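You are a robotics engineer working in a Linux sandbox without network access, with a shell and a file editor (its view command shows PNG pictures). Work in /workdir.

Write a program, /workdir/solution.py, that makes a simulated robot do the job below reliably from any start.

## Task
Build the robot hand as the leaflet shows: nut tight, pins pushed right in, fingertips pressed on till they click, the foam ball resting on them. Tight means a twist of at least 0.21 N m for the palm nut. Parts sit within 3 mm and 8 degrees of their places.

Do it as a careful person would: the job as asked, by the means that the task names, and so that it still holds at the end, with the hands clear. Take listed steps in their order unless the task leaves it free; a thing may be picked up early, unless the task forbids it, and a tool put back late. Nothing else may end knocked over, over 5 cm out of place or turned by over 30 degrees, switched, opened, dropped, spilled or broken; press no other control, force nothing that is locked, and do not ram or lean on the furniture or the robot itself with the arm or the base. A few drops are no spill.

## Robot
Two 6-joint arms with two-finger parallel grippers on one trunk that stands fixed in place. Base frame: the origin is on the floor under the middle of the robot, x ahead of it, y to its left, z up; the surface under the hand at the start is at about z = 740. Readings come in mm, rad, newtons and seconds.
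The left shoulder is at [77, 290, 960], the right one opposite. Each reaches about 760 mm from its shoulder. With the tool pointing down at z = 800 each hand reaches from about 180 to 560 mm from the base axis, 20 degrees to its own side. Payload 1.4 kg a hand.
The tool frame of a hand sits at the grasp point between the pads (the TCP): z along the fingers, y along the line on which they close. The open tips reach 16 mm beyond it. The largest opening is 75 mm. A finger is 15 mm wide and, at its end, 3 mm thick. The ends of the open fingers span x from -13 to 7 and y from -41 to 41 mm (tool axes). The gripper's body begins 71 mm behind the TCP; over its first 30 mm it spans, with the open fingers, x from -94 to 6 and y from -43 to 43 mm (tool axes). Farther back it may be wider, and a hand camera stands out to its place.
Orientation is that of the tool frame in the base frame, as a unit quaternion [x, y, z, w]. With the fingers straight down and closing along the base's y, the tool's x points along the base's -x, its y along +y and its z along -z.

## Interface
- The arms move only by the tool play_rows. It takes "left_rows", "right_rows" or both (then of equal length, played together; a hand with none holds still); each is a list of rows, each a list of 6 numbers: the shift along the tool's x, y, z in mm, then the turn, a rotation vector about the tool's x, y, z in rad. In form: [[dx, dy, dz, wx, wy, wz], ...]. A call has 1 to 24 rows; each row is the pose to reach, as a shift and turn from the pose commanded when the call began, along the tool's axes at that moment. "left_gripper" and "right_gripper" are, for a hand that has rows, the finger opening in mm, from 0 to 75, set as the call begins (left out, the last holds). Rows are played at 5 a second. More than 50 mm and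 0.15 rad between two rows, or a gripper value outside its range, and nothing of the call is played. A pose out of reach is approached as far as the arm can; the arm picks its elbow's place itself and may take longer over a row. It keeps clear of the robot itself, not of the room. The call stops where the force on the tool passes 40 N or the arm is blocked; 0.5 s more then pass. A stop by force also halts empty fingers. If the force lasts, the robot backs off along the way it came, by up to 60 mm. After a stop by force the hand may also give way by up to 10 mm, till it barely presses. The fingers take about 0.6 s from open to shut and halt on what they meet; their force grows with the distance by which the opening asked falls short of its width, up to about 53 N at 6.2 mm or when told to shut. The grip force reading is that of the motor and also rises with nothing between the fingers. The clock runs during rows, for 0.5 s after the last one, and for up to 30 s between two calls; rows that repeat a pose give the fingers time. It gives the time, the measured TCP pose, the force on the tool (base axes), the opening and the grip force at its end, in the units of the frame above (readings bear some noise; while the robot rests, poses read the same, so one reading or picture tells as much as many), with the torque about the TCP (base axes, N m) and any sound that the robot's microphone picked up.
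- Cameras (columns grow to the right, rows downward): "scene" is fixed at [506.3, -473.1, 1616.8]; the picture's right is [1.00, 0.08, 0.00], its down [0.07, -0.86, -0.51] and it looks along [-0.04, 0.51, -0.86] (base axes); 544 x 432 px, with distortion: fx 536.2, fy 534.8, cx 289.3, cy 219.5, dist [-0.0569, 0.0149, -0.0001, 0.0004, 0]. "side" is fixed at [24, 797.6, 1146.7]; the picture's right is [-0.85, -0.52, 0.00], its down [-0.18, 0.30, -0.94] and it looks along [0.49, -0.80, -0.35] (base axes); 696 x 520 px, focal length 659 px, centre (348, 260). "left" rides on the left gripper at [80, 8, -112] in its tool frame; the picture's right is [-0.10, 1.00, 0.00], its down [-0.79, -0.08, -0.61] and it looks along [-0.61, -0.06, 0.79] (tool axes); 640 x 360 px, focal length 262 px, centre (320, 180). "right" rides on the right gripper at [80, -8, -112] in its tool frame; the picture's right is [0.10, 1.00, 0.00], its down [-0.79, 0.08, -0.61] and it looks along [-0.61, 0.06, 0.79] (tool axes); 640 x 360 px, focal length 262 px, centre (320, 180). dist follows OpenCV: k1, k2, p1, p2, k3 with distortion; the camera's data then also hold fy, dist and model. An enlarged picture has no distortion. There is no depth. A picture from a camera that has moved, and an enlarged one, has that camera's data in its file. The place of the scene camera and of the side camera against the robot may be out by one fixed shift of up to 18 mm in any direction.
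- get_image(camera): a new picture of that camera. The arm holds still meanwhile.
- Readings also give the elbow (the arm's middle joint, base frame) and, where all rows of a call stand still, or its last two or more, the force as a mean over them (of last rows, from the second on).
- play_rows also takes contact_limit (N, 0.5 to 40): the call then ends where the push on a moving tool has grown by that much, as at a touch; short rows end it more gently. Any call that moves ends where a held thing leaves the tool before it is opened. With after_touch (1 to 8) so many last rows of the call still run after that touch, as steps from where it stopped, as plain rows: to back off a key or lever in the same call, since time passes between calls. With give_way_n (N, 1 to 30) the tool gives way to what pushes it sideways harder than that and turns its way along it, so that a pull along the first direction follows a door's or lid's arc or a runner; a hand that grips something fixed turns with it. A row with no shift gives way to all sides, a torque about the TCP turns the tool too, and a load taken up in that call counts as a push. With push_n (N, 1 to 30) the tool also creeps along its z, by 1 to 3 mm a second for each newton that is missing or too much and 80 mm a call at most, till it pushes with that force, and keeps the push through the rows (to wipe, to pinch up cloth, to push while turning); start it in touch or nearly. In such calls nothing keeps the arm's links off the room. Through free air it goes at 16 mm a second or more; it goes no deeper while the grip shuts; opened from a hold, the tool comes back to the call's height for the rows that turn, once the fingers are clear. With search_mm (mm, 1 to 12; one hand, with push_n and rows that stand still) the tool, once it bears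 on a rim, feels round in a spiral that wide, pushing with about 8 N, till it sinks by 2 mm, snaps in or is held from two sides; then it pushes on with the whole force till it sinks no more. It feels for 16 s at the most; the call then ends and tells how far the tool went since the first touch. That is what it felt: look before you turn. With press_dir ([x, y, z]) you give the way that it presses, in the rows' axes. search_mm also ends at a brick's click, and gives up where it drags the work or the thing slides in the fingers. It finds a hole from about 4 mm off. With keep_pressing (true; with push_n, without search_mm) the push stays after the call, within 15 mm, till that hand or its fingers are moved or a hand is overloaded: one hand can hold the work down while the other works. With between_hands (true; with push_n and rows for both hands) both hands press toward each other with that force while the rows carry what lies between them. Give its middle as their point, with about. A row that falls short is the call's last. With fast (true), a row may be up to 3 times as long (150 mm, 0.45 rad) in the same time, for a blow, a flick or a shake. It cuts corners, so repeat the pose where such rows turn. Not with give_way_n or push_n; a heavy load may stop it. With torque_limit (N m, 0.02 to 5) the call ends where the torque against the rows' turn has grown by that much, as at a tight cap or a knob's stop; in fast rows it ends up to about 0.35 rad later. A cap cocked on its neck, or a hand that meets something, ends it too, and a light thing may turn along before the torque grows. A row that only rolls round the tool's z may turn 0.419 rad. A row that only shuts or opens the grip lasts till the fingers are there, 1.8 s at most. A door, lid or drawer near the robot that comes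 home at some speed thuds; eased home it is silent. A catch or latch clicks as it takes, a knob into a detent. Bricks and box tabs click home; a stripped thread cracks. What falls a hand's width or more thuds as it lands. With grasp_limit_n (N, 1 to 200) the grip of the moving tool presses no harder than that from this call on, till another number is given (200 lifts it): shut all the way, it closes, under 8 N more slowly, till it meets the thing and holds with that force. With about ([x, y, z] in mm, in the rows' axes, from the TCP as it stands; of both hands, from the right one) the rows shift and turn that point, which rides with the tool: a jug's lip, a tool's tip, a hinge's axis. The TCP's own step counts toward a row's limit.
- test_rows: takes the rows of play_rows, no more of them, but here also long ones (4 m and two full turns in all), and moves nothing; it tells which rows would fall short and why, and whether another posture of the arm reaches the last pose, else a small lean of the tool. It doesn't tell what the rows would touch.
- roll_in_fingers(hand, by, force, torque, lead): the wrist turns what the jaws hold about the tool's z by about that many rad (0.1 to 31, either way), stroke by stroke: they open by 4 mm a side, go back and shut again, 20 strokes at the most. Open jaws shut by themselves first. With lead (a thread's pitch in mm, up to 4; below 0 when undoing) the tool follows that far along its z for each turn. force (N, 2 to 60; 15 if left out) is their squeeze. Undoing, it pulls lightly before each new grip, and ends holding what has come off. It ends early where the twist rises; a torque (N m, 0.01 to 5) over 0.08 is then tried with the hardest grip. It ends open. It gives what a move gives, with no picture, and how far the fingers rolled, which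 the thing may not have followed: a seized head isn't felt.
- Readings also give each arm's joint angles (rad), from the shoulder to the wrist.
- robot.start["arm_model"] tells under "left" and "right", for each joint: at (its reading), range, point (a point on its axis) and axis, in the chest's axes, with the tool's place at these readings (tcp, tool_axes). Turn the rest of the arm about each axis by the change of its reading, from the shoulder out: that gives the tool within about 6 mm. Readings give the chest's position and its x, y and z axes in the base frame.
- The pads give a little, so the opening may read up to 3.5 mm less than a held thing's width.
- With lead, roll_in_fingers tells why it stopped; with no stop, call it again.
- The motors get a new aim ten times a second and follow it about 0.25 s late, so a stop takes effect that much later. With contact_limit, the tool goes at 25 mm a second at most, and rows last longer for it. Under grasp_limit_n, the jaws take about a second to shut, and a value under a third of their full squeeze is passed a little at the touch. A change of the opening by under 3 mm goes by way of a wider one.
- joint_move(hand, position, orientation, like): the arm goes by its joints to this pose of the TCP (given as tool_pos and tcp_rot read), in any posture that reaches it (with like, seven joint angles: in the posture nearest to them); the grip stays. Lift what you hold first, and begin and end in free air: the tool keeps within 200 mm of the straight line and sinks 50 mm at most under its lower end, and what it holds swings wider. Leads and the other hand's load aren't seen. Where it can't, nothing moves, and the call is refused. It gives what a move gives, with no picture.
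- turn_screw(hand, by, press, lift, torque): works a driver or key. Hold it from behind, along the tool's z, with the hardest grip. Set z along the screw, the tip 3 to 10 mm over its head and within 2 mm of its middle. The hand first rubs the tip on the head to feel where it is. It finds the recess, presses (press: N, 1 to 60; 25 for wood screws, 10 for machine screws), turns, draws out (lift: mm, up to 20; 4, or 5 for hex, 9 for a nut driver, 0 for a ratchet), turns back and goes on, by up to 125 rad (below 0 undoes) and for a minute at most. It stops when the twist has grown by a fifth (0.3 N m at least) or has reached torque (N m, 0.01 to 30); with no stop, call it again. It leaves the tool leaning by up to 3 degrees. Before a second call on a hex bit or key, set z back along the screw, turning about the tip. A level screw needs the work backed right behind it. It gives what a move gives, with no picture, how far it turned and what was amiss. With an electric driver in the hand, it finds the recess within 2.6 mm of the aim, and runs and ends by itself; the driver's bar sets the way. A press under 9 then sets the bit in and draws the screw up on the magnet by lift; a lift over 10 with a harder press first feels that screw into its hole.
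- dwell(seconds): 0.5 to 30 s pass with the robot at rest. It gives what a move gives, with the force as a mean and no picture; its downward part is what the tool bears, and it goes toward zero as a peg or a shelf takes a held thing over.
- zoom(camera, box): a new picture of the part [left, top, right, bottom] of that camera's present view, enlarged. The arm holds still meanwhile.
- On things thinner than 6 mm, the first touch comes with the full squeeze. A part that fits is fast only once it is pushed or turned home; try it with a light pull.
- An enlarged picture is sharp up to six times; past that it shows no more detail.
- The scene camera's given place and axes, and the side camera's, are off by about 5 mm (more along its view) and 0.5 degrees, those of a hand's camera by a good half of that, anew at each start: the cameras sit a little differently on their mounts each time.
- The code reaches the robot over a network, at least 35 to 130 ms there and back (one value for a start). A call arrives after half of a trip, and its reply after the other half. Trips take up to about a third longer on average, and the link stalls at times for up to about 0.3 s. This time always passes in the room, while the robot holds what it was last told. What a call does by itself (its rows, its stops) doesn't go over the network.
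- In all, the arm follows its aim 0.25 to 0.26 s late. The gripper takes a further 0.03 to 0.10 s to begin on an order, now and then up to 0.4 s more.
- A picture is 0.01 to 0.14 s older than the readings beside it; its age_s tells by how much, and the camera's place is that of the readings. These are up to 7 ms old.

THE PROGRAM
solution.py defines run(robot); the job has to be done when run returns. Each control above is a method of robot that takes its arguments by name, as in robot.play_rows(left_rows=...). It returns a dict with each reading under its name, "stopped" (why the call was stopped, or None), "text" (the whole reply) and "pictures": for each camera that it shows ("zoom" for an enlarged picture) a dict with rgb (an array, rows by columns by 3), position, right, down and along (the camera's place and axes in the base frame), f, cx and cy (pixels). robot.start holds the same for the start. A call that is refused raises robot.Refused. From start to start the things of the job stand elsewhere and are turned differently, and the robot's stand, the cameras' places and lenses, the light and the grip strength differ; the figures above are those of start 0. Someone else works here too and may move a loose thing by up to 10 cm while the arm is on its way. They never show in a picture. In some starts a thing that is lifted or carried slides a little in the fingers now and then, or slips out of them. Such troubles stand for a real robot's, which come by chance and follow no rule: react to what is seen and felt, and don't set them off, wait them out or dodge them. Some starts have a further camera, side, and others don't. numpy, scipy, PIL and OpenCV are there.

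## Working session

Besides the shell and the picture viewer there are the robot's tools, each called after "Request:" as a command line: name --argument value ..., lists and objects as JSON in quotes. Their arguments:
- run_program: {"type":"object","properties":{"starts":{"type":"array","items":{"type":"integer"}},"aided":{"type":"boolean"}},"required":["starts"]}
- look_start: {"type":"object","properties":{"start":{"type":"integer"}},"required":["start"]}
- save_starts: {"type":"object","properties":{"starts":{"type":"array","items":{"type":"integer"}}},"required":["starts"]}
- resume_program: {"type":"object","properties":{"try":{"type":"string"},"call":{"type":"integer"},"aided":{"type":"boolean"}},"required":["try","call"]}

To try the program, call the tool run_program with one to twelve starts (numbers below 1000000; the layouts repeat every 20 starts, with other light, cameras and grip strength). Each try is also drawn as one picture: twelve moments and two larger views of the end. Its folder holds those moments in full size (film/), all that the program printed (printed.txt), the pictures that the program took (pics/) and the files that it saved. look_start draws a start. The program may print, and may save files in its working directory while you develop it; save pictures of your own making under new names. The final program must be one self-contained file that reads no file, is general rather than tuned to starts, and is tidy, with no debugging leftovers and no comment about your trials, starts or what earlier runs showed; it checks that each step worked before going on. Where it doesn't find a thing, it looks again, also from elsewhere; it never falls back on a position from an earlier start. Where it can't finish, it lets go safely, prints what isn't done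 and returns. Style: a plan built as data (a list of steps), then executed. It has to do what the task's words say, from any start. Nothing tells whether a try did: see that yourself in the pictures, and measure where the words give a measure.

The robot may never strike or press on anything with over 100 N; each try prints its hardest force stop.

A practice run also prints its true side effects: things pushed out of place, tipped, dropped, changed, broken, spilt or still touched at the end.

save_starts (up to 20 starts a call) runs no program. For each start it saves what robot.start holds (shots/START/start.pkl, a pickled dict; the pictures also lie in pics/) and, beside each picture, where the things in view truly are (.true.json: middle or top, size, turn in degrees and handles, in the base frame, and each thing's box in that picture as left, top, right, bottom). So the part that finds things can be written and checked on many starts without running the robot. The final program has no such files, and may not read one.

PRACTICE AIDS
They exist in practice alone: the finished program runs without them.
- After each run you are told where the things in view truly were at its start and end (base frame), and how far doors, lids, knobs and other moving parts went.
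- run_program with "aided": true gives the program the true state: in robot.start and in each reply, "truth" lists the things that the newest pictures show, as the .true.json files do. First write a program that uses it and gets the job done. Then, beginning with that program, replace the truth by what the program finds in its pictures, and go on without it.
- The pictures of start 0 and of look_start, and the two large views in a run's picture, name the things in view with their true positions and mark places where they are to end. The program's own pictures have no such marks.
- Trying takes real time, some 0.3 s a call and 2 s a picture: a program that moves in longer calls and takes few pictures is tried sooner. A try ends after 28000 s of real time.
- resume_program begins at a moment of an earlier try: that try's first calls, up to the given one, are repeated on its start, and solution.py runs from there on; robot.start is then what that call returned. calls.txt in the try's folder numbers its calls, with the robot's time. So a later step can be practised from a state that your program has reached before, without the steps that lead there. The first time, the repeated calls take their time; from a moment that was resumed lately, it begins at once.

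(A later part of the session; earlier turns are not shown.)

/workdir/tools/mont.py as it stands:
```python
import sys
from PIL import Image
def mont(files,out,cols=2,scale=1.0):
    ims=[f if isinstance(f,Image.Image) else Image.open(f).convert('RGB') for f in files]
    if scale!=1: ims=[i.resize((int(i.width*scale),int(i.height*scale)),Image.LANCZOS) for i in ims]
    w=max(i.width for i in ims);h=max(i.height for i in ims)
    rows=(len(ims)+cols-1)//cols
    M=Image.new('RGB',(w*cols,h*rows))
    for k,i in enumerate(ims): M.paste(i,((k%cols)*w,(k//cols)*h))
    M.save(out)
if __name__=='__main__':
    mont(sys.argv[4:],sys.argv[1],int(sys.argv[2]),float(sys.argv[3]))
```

View /workdir/v/a.png

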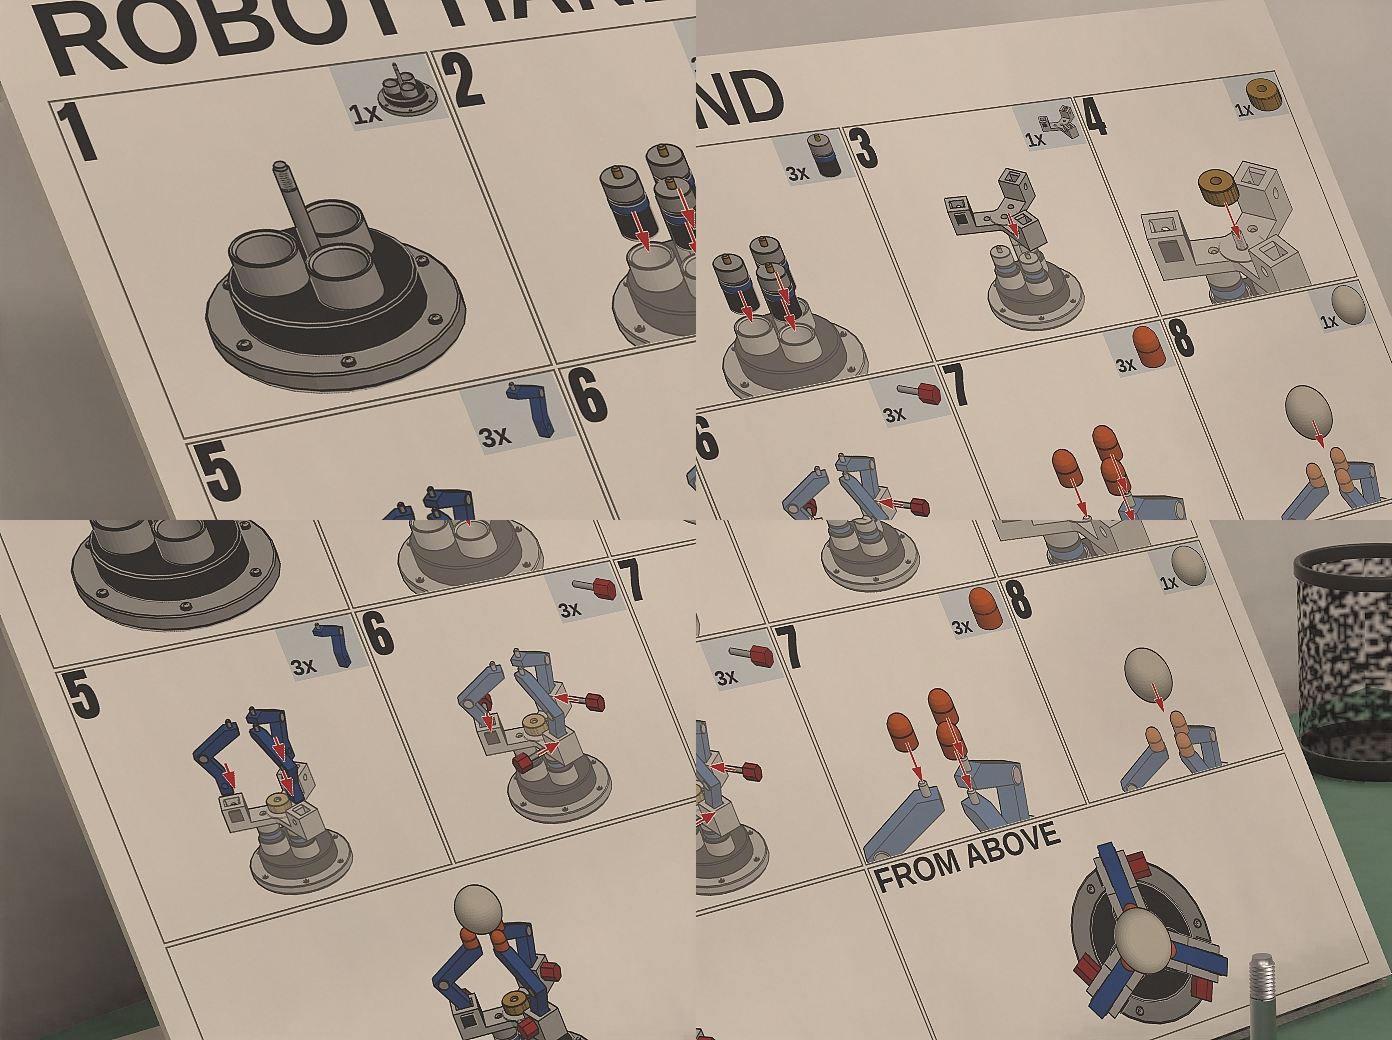

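View /workdir/v/b.png

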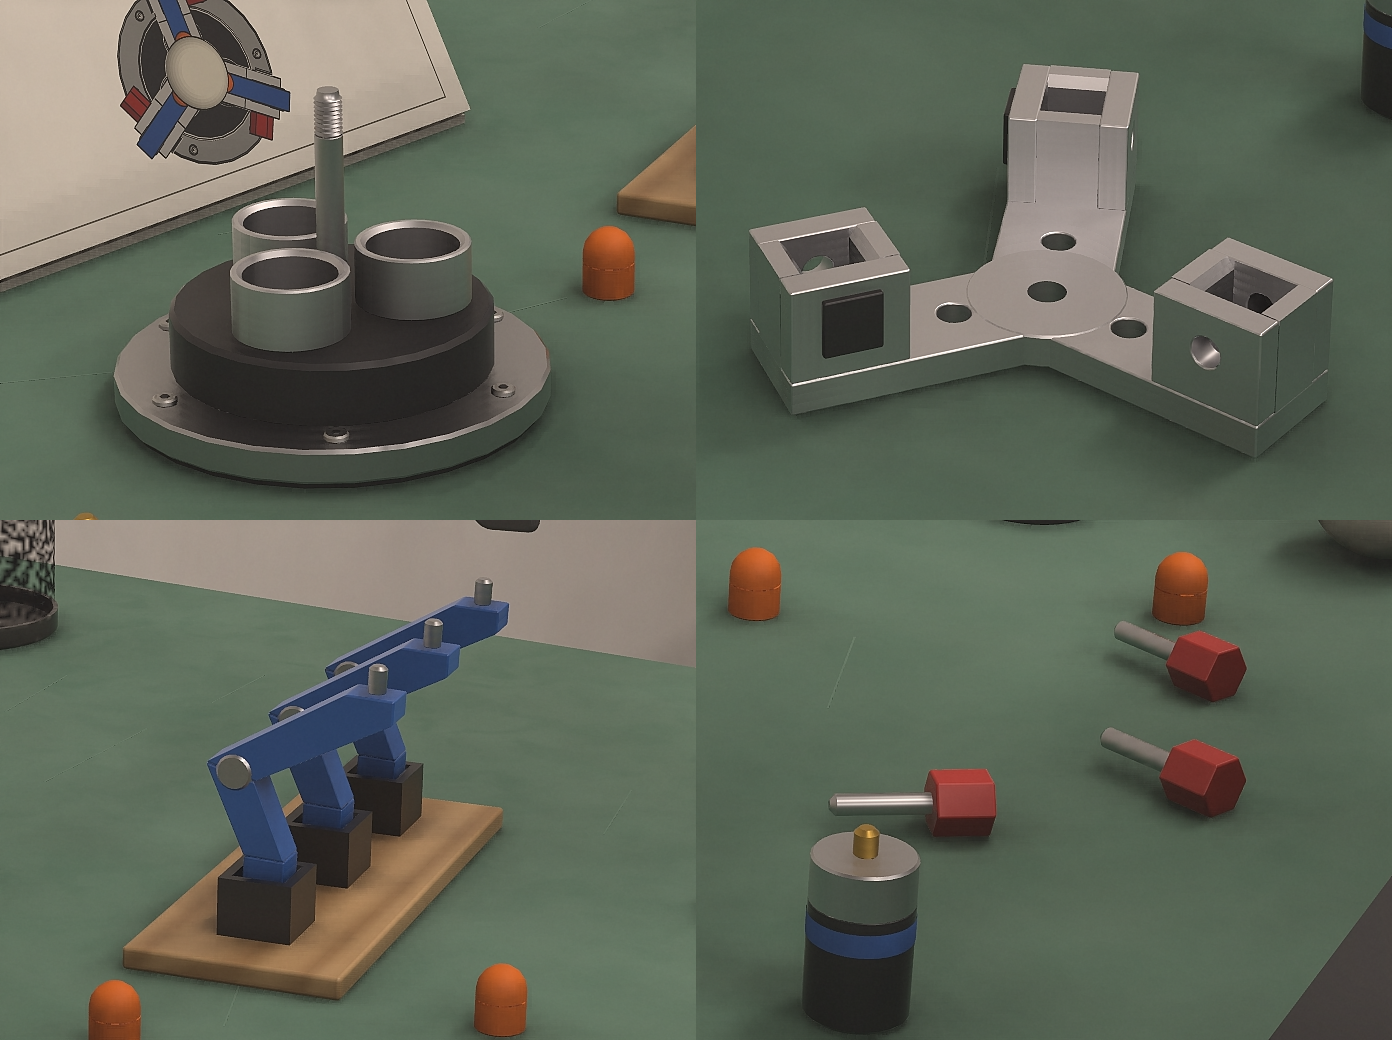

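View /workdir/v/c.png

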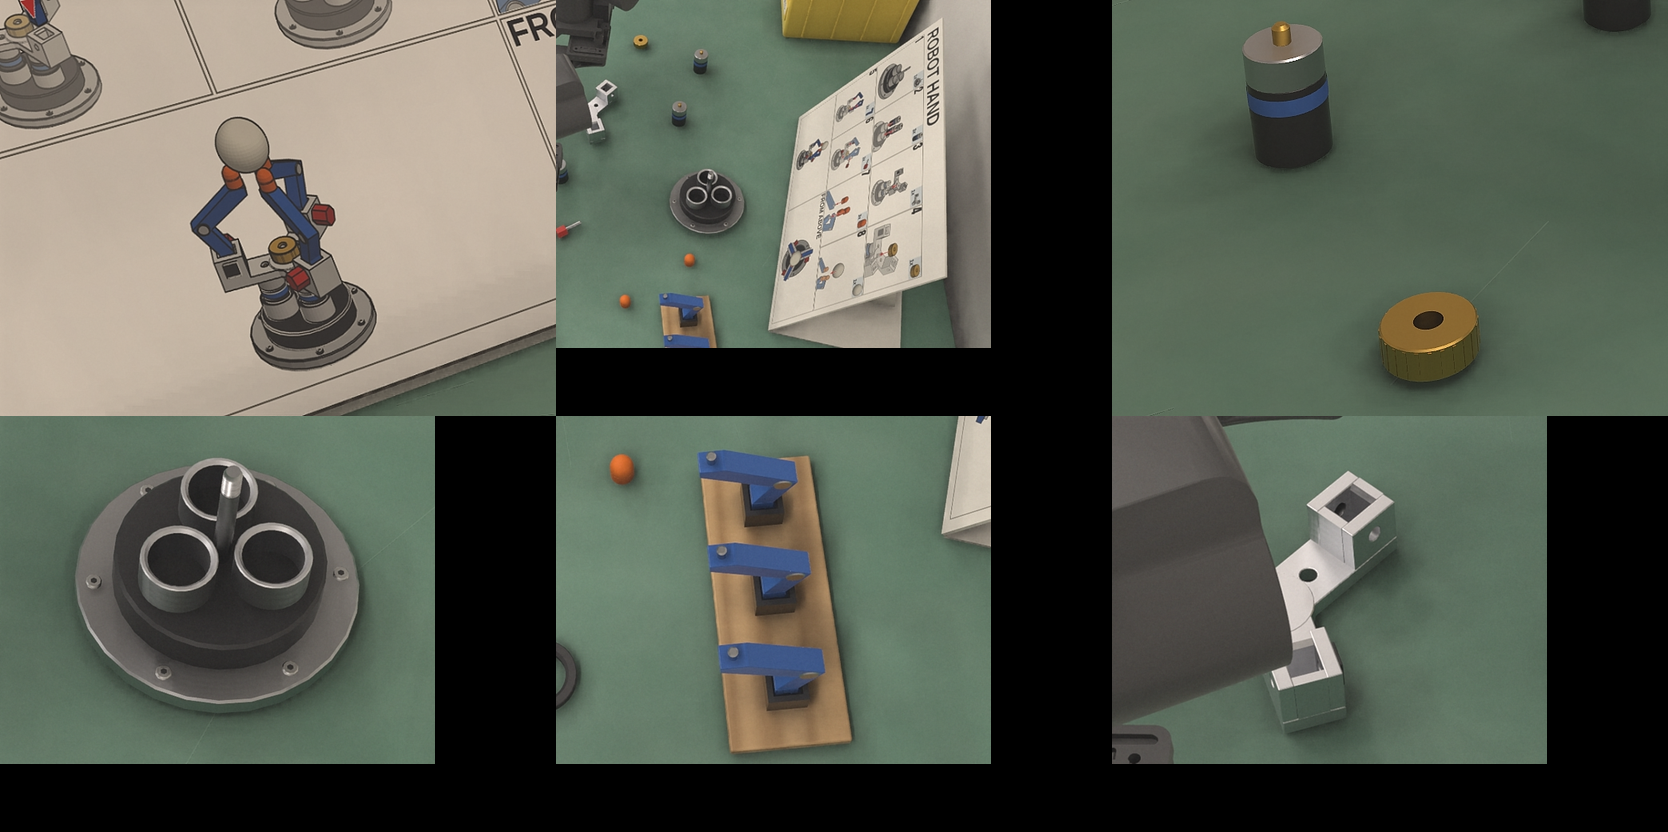

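```bash
cd /workdir; python3 tools/mont.py v/a.png 3 1 $(for i in 1 2 3 4 5 6 7 8 9; do echo shots/$i/pics/000_scene.png; done); python3 tools/mont.py v/b.png 4 0.85 $(for i in 10 11 12 13 14 15 16 17 18 19; do echo shots/$i/pics/000_scene.png; done); python3 - <<'E'
import json,pickle,glob
for s in range(20):
    th={}
    for f in glob.glob(f'shots/{s}/pics/*.true.json'):
        for t in json.load(open(f))['things']: th[(t['name'],tuple(t['centre']))]=t
    st=pickle.load(open(f'shots/{s}/start.pkl','rb'))
    print(s,list(st['pictures']),st['chest position'],st['pictures']['scene']['position'],st['pictures']['scene']['f'],st['pictures']['left']['f'],st['pictures']['right']['f'], st['pictures'].get('side',{}).get('position'))
    print('   ',' '.join(f"{k[0].split()[-1]}({k[1][0]:.0f},{k[1][1]:.0f}|{t['yaw']:.0f})" for k,t in sorted(th.items())), min(t['foot_top_z'][0] for t in th.values()))
E
```

```text
0 ['scene', 'right', 'left', 'side'] [0.0, 0.0, 960.0] [ 506.3 -473.1 1616.8] 536.2 261.7 261.7 [  24.   797.6 1146.7]
    motor(309,103|-2) motor(504,244|129) motor(538,376|-88) fingertip(328,-187|-76) fingertip(442,-119|89) fingertip(536,-41|130) pin(290,-61|-111) pin(314,-139|-114) pin(338,3|-55) nut(418,434|75) plate(326,248|83) finger(526,-141|10) finger(536,-200|10) finger(546,-259|10) ball(291,-276|-91) base(560,70|-113) 740.0
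1 ['scene', 'right', 'left', 'side'] [-0.1, 0.1, 959.9] [ 764.6  665.7 1441.3] 425.5 261.7 261.7 [-274.1 -128.5 1270.8]
    motor(585,-6|117) motor(597,-92|-58) motor(797,188|-94) fingertip(422,-183|-85) fingertip(534,-58|-104) fingertip(661,-91|11) pin(346,-34|-135) pin(359,-106|-120) pin(395,-14|-158) nut(597,188|158) plate(667,316|132) finger(457,-304|-32) finger(489,-253|-32) finger(521,-202|-32) ball(370,-342|-50) base(464,92|76) 740.0
2 ['scene', 'right', 'left', 'side'] [-0.1, 0.1, 960.1] [ 262.1  144.2 1837.7] 509.9 261.7 261.7 [ 118.4  871.8 1097.8]
    motor(512,-29|-57) motor(564,465|179) motor(637,0|-120) fingertip(361,-4|-97) fingertip(522,-179|-120) fingertip(526,88|65) pin(323,-137|-90) pin(389,-74|-91) pin(401,-125|-80) nut(548,335|-57) plate(344,365|69) finger(579,-276|-5) finger(584,-216|-5) finger(589,-156|-5) ball(476,-296|-99) base(423,139|-9) 740.0
3 ['scene', 'right', 'left', 'side'] [-0.0, 0.1, 960.0] [ 578.7 -620.6 1582.1] 579.5 261.7 261.7 [ 284.1 -902.2 1059.5]
    motor(466,-68|-5) motor(573,313|-135) motor(576,218|110) fingertip(407,5|-103) fingertip(421,-68|-68) fingertip(513,-93|-78) pin(285,-134|-107) pin(314,-214|-92) pin(362,-85|-93) nut(471,352|123) plate(330,108|-100) finger(578,-221|-14) finger(592,-163|-14) finger(606,-104|-14) ball(476,-273|-4) base(521,89|-135) 740.0
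4 ['scene', 'right', 'left', 'side'] [-0.0, -0.0, 960.0] [  81.8  757.7 1353.8] 489.4 261.7 261.7 [ 370.9 -683.5 1045.2]
    motor(296,371|-61) motor(416,241|164) motor(612,396|-89) fingertip(456,-17|-66) fingertip(475,87|110) fingertip(492,-77|79) pin(320,9|-76) pin(345,-98|-94) pin(379,-36|-89) nut(507,184|173) plate(491,371|117) finger(562,-21|11) finger(573,-80|11) finger(584,-139|11) ball(479,-163|101) base(353,124|102) 740.0
5 ['scene', 'right', 'left', 'side'] [0.0, 0.1, 959.9] [ 728.7 -646.  1409.6] 556.3 261.7 261.7 [-131.2 -966.4 1275.3]
    motor(594,189|-28) motor(648,182|172) motor(668,287|-87) fingertip(384,-208|-90) fingertip(444,-108|-64) fingertip(449,-54|-179) pin(350,-141|-69) pin(368,2|-89) pin(436,-241|-115) nut(453,447|-150) plate(376,198|140) finger(544,-192|9) finger(553,-252|9) finger(562,-311|9) ball(343,-316|-123) base(571,-15|-55) 740.0
6 ['scene', 'right', 'left', 'side'] [-0.0, -0.1, 960.1] [ 190.6 -868.  1517.7] 579.5 261.7 261.7 [  89.5  891.6 1054.2]
    motor(291,191|-85) motor(528,516|57) motor(615,153|-59) fingertip(315,15|-90) fingertip(434,-41|160) fingertip(570,96|-70) pin(295,-68|-86) pin(361,-72|-93) pin(369,-5|-111) nut(328,406|-103) plate(450,338|-15) finger(606,11|3) finger(608,-49|3) finger(611,-109|3) ball(554,-219|58) base(476,118|94) 740.0
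7 ['scene', 'right', 'left', 'side'] [0.1, 0.1, 960.1] [ 620.4 -851.8 1605.3] 579.5 261.7 261.7 [  45.7  935.2 1238.5]
    motor(423,243|-172) motor(467,369|19) motor(562,311|-113) fingertip(282,29|-81) fingertip(426,61|-114) fingertip(461,-109|-125) pin(254,-80|-112) pin(371,28|-66) pin(388,126|-94) nut(307,551|-132) plate(325,383|-143) finger(505,43|1) finger(505,103|1) finger(506,-17|1) ball(440,-258|68) base(251,153|84) 740.0
8 ['scene', 'right', 'left', 'side'] [-0.1, 0.0, 960.0] [ 707.5 -354.3 1506.6] 527.4 261.7 261.7 [  86.9 -649.2 1152.3]
    motor(240,414|46) motor(391,439|56) motor(407,305|66) fingertip(301,27|-105) fingertip(308,79|-171) fingertip(404,-141|10) pin(222,106|-121) pin(302,-107|-66) pin(355,15|-94) nut(300,366|29) plate(274,253|-12) finger(487,-130|-8) finger(495,-70|-8) finger(503,-11|-8) ball(341,-203|-93) base(455,145|-134) 740.0
9 ['scene', 'right', 'left', 'side'] [0.0, 0.0, 959.9] [ 731.1 -326.  1637.3] 483.1 261.7 261.7 [  39.5  961.7 1154.5]
    motor(486,98|40) motor(496,298|-61) motor(596,145|-131) fingertip(441,-12|-75) fingertip(489,-45|-164) fingertip(508,144|-98) pin(326,-21|-121) pin(373,29|-101) pin(374,-108|-101) nut(521,196|28) plate(386,508|149) finger(567,-83|-1) finger(568,-23|-1) finger(569,37|-1) ball(422,-286|-38) base(338,146|147) 740.0
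10 ['scene', 'right', 'left', 'side'] [-0.1, -0.0, 960.0] [ 339.7  769.5 1440.7] 403.5 261.7 261.7 [  129.9 -1033.3  1388.7]
    motor(302,289|168) motor(386,107|83) motor(446,213|-8) fingertip(338,-184|-160) fingertip(380,-41|-91) fingertip(455,-42|34) pin(263,0|-125) pin(328,-109|-66) pin(330,-26|-79) nut(322,445|-28) plate(416,318|11) finger(562,-220|-4) finger(567,-161|-4) finger(572,-101|-4) ball(521,-309|-105) base(517,78|175) 740.0
11 ['scene', 'right', 'left', 'side'] [-0.0, -0.1, 960.0] [  67.5 -622.2 1347.4] 525.6 261.7 261.7 [ 204.   821.7 1119.2]
    motor(318,366|-81) motor(508,206|63) motor(581,155|29) fingertip(312,-35|62) fingertip(451,-207|98) fingertip(460,-82|-96) pin(283,-192|-127) pin(349,45|-115) pin(363,-77|-74) nut(437,387|-21) plate(354,223|-120) finger(536,-230|-6) finger(542,-170|-6) finger(548,-110|-6) ball(342,-331|-17) base(500,45|164) 740.0
12 ['scene', 'right', 'left', 'side'] [-0.0, -0.1, 960.0] [ 730.6 -544.6 1546.2] 514.6 261.7 261.7 [ 117.1  999.6 1171.9]
    motor(260,206|-29) motor(327,517|-19) motor(476,457|106) fingertip(345,25|47) fingertip(409,-112|174) fingertip(435,66|-4) pin(234,57|-127) pin(254,-33|-60) pin(417,-27|-96) nut(412,586|-15) plate(296,351|173) finger(524,-31|9) finger(534,-90|9) finger(544,-149|9) ball(492,-254|153) base(493,264|-113) 740.0
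13 ['scene', 'right', 'left', 'side'] [0.1, 0.0, 960.0] [ 658.5 -539.6 1646.1] 579.5 261.7 261.7 [  53.8  969.9 1178.3]
    motor(370,520|-54) motor(434,334|-161) motor(437,227|17) fingertip(401,-108|-89) fingertip(405,42|68) fingertip(406,120|85) pin(240,-96|-82) pin(254,12|-120) pin(343,145|-118) nut(537,575|170) plate(273,260|15) finger(482,-40|31) finger(513,-91|31) finger(544,-143|31) ball(432,-243|-133) base(502,104|2) 740.0
14 ['scene', 'right', 'left', 'side'] [-0.2, 0.1, 959.9] [ 552.3  869.  1470.9] 443.2 261.7 261.7 [ 303.8 -785.  1100.7]
    motor(321,433|-163) motor(402,461|-170) motor(423,366|37) fingertip(422,-39|-101) fingertip(469,-6|-109) fingertip(481,-125|-32) pin(317,-88|-66) pin(336,24|-72) pin(408,21|-107) nut(506,304|147) plate(560,486|95) finger(544,82|24) finger(568,27|24) finger(593,-28|24) ball(350,-274|68) base(363,145|104) 740.0
15 ['scene', 'right', 'left', 'side'] [0.1, 0.1, 960.2] [ 347.8  868.8 1353. ] 437.8 261.7 261.7 [ 321.2 1670.3 1358.5]
    motor(362,442|-80) motor(497,209|67) motor(586,434|79) fingertip(399,-29|-53) fingertip(497,3|-109) fingertip(534,4|91) pin(283,7|-59) pin(323,-86|-79) pin(347,-22|-100) nut(463,493|-75) plate(397,320|-180) finger(499,-200|-23) finger(522,-145|-23) finger(546,-89|-23) ball(356,-333|-24) base(504,109|5) 740.0
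16 ['scene', 'right', 'left', 'side'] [-0.0, -0.0, 960.1] [ 673.9 -254.8 1600.1] 507.4 261.7 261.7 [ 106.   893.  1152.2]
    motor(325,368|52) motor(524,131|78) motor(597,222|-175) fingertip(432,27|174) fingertip(442,-6|88) fingertip(481,77|-74) pin(317,31|-81) pin(335,-17|-115) pin(427,-75|-96) nut(542,451|39) plate(441,337|84) finger(568,-118|-9) finger(578,-59|-9) finger(587,1|-9) ball(479,-151|-95) base(345,163|-72) 740.0
17 ['scene', 'right', 'left', 'side'] [0.1, 0.1, 960.1] [ 347.5 -733.6 1442.5] 470.5 261.7 261.7 [ -147.8 -1057.5  1251.1]
    motor(538,214|-2) motor(549,288|38) motor(636,194|14) fingertip(364,-240|-97) fingertip(419,-92|175) fingertip(450,-162|-67) pin(284,-122|-104) pin(350,-18|-89) pin(379,-157|-59) nut(620,93|25) plate(336,208|-105) finger(525,-268|-10) finger(535,-209|-10) finger(545,-149|-10) ball(296,-384|116) base(516,-12|176) 740.0
18 ['scene', 'right', 'left', 'side'] [-0.1, -0.0, 959.8] [ 268.3  783.6 1409.6] 454.6 261.7 261.7 [  119.  -1100.8  1281.4]
    motor(524,111|86) motor(572,206|-84) motor(627,322|-85) fingertip(418,-88|-110) fingertip(498,-161|125) fingertip(601,35|-29) pin(347,12|-98) pin(387,-144|-119) pin(413,-34|-72) nut(370,368|-55) plate(502,345|-137) finger(560,-41|14) finger(574,-100|14) finger(588,-158|14) ball(556,-300|-113) base(380,134|153) 740.0
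19 ['scene', 'right', 'left', 'side'] [0.0, 0.0, 960.1] [ 638.9 -541.6 1372.1] 490.3 261.7 261.7 [ 230.7  972.7 1240.3]
    motor(270,142|171) motor(547,227|171) motor(549,167|86) fingertip(345,6|122) fingertip(439,96|-98) fingertip(448,136|133) pin(211,40|-88) pin(275,22|-108) pin(358,108|-86) nut(449,558|-122) plate(283,476|-168) finger(479,-10|1) finger(480,-70|1) finger(482,-129|1) ball(374,-200|-37) base(371,275|157) 740.0
```

View /workdir/v/a.png

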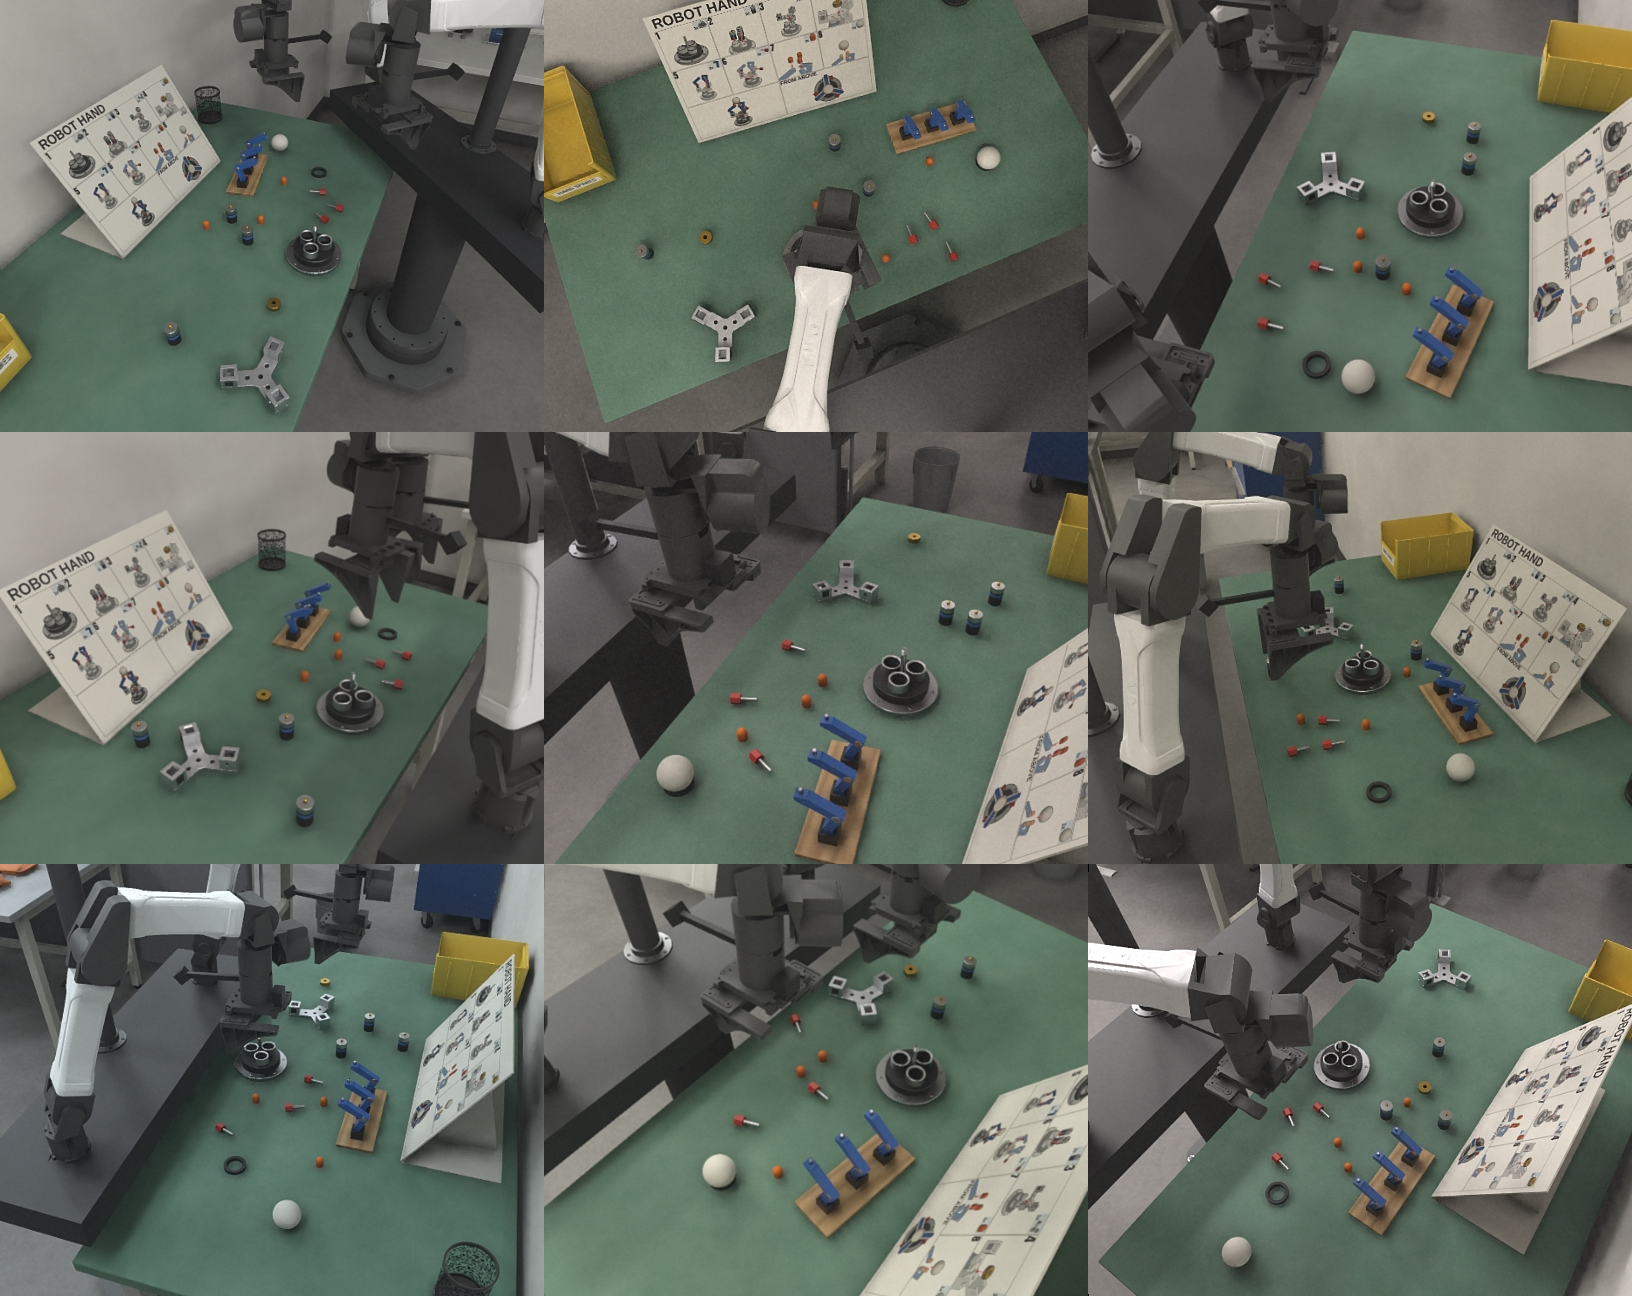

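View /workdir/v/b.png

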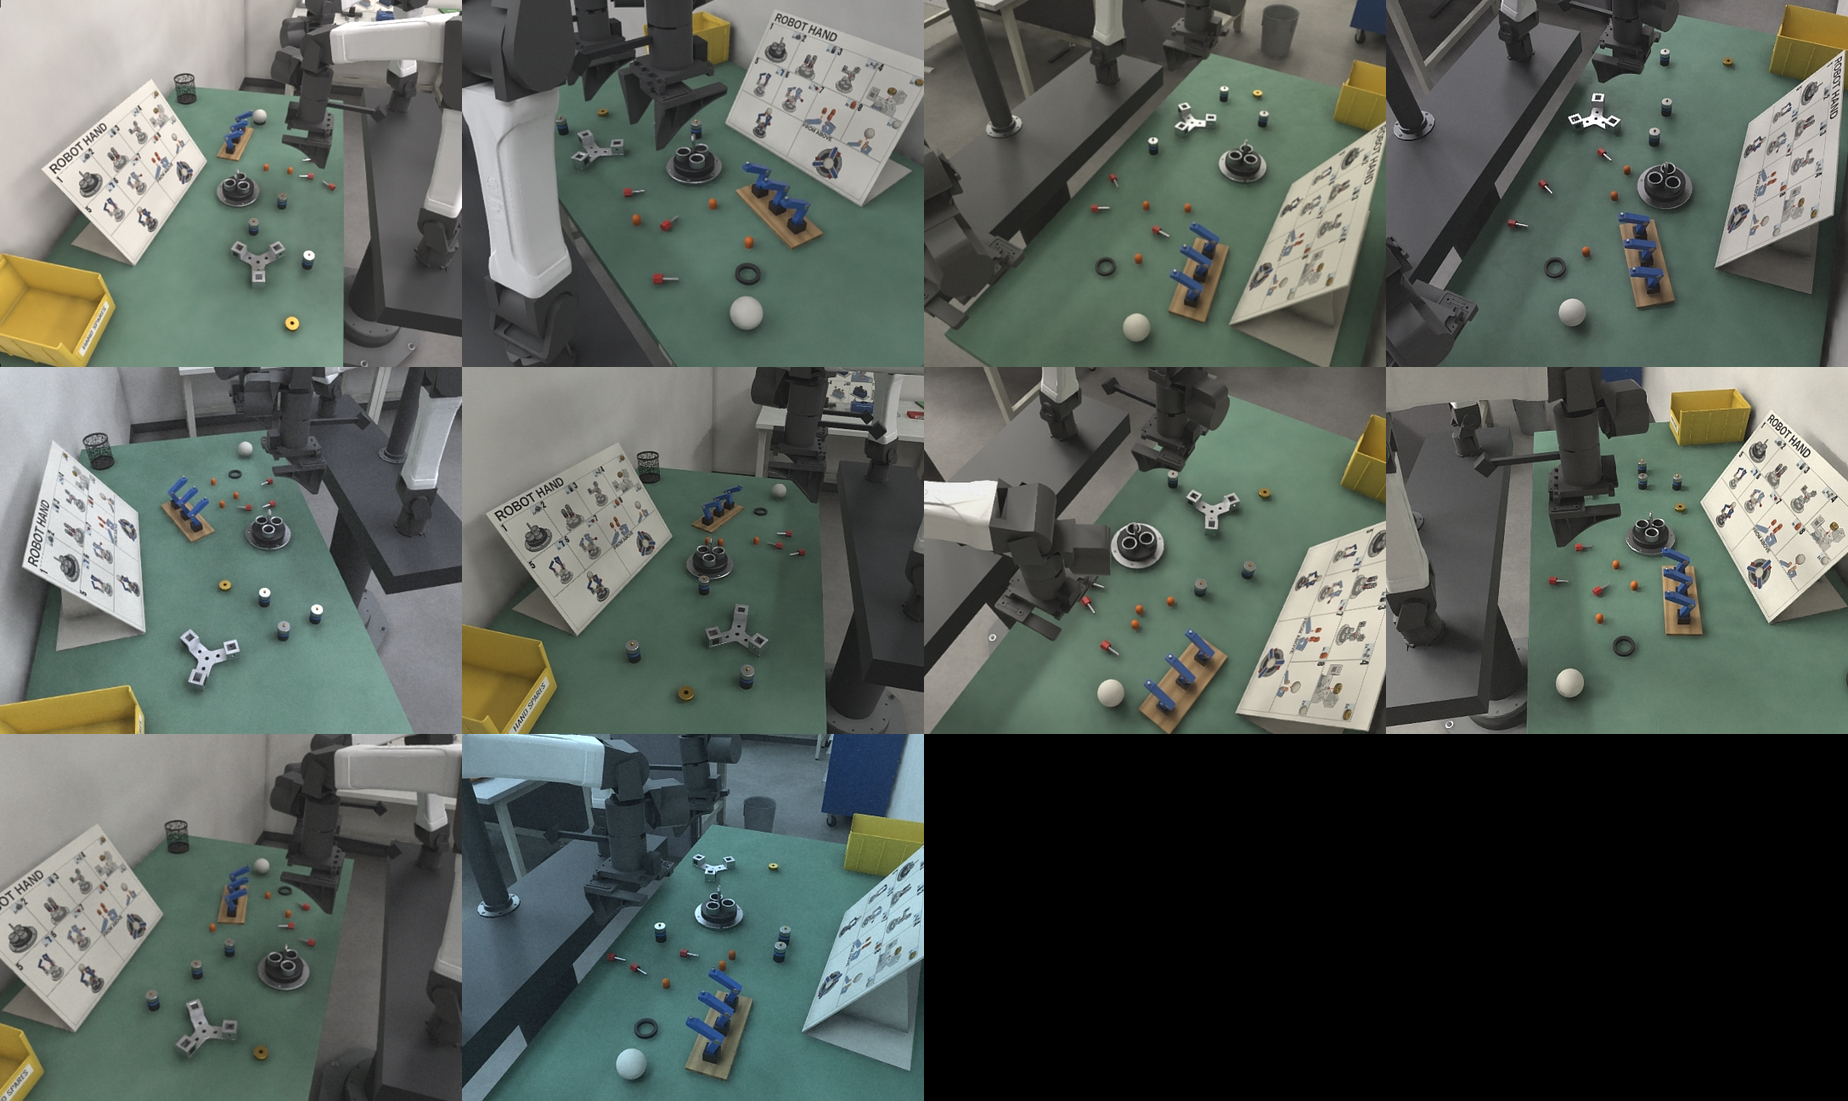

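```bash
cd /workdir; cat > solution.py <<'E'
import time, os, pickle, numpy as np
def run(robot):
    print(os.getcwd(), os.cpu_count())
    import scipy, cv2
    print(np.__version__, scipy.__version__, cv2.__version__)
    t=time.time(); a=np.random.rand(1000,1000); (a@a); print('mm',time.time()-t)
    t=time.time(); s=sum(i*i for i in range(3000000)); print('py',time.time()-t)
    log=[]
    def play(rows,**k):
        t=time.time()
        r=robot.play_rows(left_rows=rows,**k)
        log.append((rows,k,{a:b for a,b in r.items() if a!='pictures'}))
        print(round(time.time()-t,2),rows[-1],len(rows),k,r['clock'],r['left_tool_pos'],r['left_joint angles'],r['left_wrist_force'],r['stopped'],list(r['pictures']))
        return r
    r=play([[0,0,0,0,0,0]]); print(r['text'])
    r=play([[-10*i,10*i,15*i,0,0,0] for i in range(1,9)])
    r=play([[0,0,0,0,0,0]]*3); print(r['text'])
    for ax in range(3):
        for sg in (1,-1):
            for i in range(10):
                d=[0]*6; d[ax]=sg*1.5
                play([d])
    r=robot.test_rows(left_rows=[[-400,0,0,0,0,0]]); print(r)
    r=robot.dwell(seconds=1); print(r['text'])
    t=time.time(); r=robot.get_image(camera='left'); print(time.time()-t,r['text'],r.keys())
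    t=time.time(); r=robot.zoom(camera='left',box=[213,120,427,240]); print(time.time()-t,r['text'],r.keys())
    for g in (40,20,0):
        r=play([[0]*6],left_gripper=g); print(r['left_grip_width'],r['left_gripper_force'])
        robot.get_image(camera='left')
    pickle.dump(log,open('log.pkl','wb'))
E
```

```text
(no output)
```

Request:
run_program --starts '[0]'

```text
start 0: the program ran to its end; ended at 59 s after 73 calls; force stops 0; side effects: none; picture: runs/003_start0/film.png
truly, at the start (base frame, mm): wrist base middle [560.0, 70.0, 787.0], turned -113.0 degrees; palm plate middle [326.0, 248.0, 755.0], turned 83.0 degrees; finger motor middle [504.0, 244.0, 764.0], turned 129.0 degrees; robot finger middle [526.0, -141.0, 795.0], turned 10.0 degrees; knuckle pin middle [338.0, 3.0, 748.0], turned -55.0 degrees; finger motor middle [309.0, 103.0, 764.0], turned -2.0 degrees; robot finger middle [536.0, -200.0, 795.0], turned 10.0 degrees; knuckle pin middle [290.0, -61.0, 748.0], turned -111.0 degrees; finger motor middle [538.0, 376.0, 764.0], turned -88.0 degrees; robot finger middle [546.0, -259.0, 795.0], turned 10.0 degrees; knuckle pin middle [314.0, -139.0, 748.0], turned -114.0 degrees; small foam ball middle [291.0, -276.0, 765.0], turned -91.0 degrees; fingertip middle [536.0, -41.0, 750.0], turned 130.0 degrees; fingertip middle [442.0, -119.0, 750.0], turned 89.0 degrees; fingertip middle [328.0, -187.0, 750.0], turned -76.0 degrees; palm nut middle [418.0, 434.0, 747.0], turned 75.0 degrees
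truly, at the end (base frame, mm): wrist base middle [560.0, 70.0, 787.0], turned -113.0 degrees; palm plate middle [326.0, 248.0, 755.0], turned 83.0 degrees; finger motor middle [504.0, 244.0, 764.0], turned 129.0 degrees; robot finger middle [526.0, -141.0, 795.0], turned 10.0 degrees; knuckle pin middle [338.0, 3.0, 748.0], turned -55.0 degrees; finger motor middle [309.0, 103.0, 764.0], turned -2.0 degrees; robot finger middle [536.0, -200.0, 795.0], turned 10.0 degrees; knuckle pin middle [290.0, -61.0, 748.0], turned -111.0 degrees; finger motor middle [538.0, 376.0, 764.0], turned -88.0 degrees; robot finger middle [546.0, -259.0, 795.0], turned 10.0 degrees; knuckle pin middle [314.0, -139.0, 748.0], turned -114.0 degrees; small foam ball middle [291.0, -276.0, 765.0], turned -91.0 degrees; fingertip middle [536.0, -41.0, 750.0], turned 130.0 degrees; fingertip middle [442.0, -119.0, 750.0], turned 89.0 degrees; fingertip middle [328.0, -187.0, 750.0], turned -76.0 degrees; palm nut middle [418.0, 434.0, 747.0], turned 75.0 degrees
] 1 {} 50.4 [388.6, 212.1, 864.1] [0.229, 0.496, 0.0, 1.67, 0.972, 1.564, 0.229] [-2.6, 1.1, -0.2] None []
0.46 [0, 0, -1.5, 0, 0, 0] 1 {} 51.2 [388.1, 212.0, 865.0] [0.229, 0.494, 0.0, 1.669, 0.977, 1.564, 0.229] [-0.4, -0.2, -1.0] None []
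0.47 [0, 0, -1.5, 0, 0, 0] 1 {} 52.0 [388.2, 211.6, 866.7] [0.23, 0.494, 0.0, 1.663, 0.983, 1.564, 0.229] [0.2, 0.1, -0.8] None []
0.64 [0, 0, -1.5, 0, 0, 0] 1 {} 52.9 [388.2, 211.1, 868.0] [0.232, 0.492, 0.0, 1.66, 0.988, 1.564, 0.229] [-0.1, -0.4, 0.2] None []
0.63 [0, 0, -1.5, 0, 0, 0] 1 {} 53.7 [388.0, 211.8, 870.4] [0.23, 0.489, 0.0, 1.656, 0.997, 1.564, 0.229] [0.7, -0.1, -0.7] None []
{'stopped': None, 'text': 'left hand would fall short: row 1 (row 1: joint 4 at its end (1 is at the shoulder); short by 266.0 mm and 0.0 rad; no clear posture reaches the last pose from here)', 'left hand would fall short': 'row 1 (row 1: joint 4 at its end (1 is at the shoulder); short by 266.0 mm and 0.0 rad; no clear posture reaches the last pose from here)', 'pictures': {}}
clock: 55.4
left_tool_pos: [388.0, 211.5, 870.0]
left_tcp_rot: [0.001, 1.0, -0.004, -0.001]
left_wrist_force: [0.9, -0.2, 0.9]
left_mean force: [0.25, 0.33, -0.26]
left_torque: [0.04, -0.07, -0.03]
left_grip_width: 75.0
left_gripper_force: 0.0
left_joint angles: [0.23, 0.489, 0.0, 1.656, 0.995, 1.564, 0.229]
left_elbow: [200.0, 266.9, 1192.9]
right_tool_pos: [294.9, -156.4, 1021.5]
right_tcp_rot: [0.001, 1.0, 0.002, -0.002]
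right_wrist_force: [0.3, 0.0, 0.5]
right_mean force: [0.09, -0.01, 0.23]
right_torque: [-0.02, 0.01, 0.04]
right_grip_width: 75.0
right_gripper_force: 0.1
right_joint angles: [0.471, 0.171, 0.0, 1.475, 1.496, 1.566, 0.475]
right_elbow: [117.9, -270.1, 1220.0]
chest position: [0.0, 0.0, 960.0]
chest axes: [[1.0, 0.0, 0.0], [0.0, 1.0, 0.0], [0.0, 0.0, 1.0]]
1.2292428016662598 taken dict_keys(['stopped', 'text', 'taken', 'pictures'])
0.532865047454834 2.99 times; it has an f, cx and cy of its own dict_keys(['stopped', 'text', '2.99 times; it has an f, cx and cy of its own', 'pictures'])
0.86 [0, 0, 0, 0, 0, 0] 1 {'left_gripper': 40} 56.8 [388.3, 211.4, 870.6] [0.23, 0.489, 0.0, 1.656, 0.995, 1.564, 0.229] [0.0, 0.0, -0.3] None []
40.0 0.1
0.58 [0, 0, 0, 0, 0, 0] 1 {'left_gripper': 20} 58.0 [388.4, 211.3, 870.6] [0.23, 0.489, 0.0, 1.656, 0.995, 1.564, 0.229] [-0.2, 0.3, -0.4] None []
20.0 0.1
0.63 [0, 0, 0, 0, 0, 0] 1 {'left_gripper': 0} 59.1 [387.9, 210.9, 871.0] [0.23, 0.489, 0.0, 1.653, 1.0, 1.559, 0.229] [-0.1, 0.1, 0.2] None []
0.0 41.3
```

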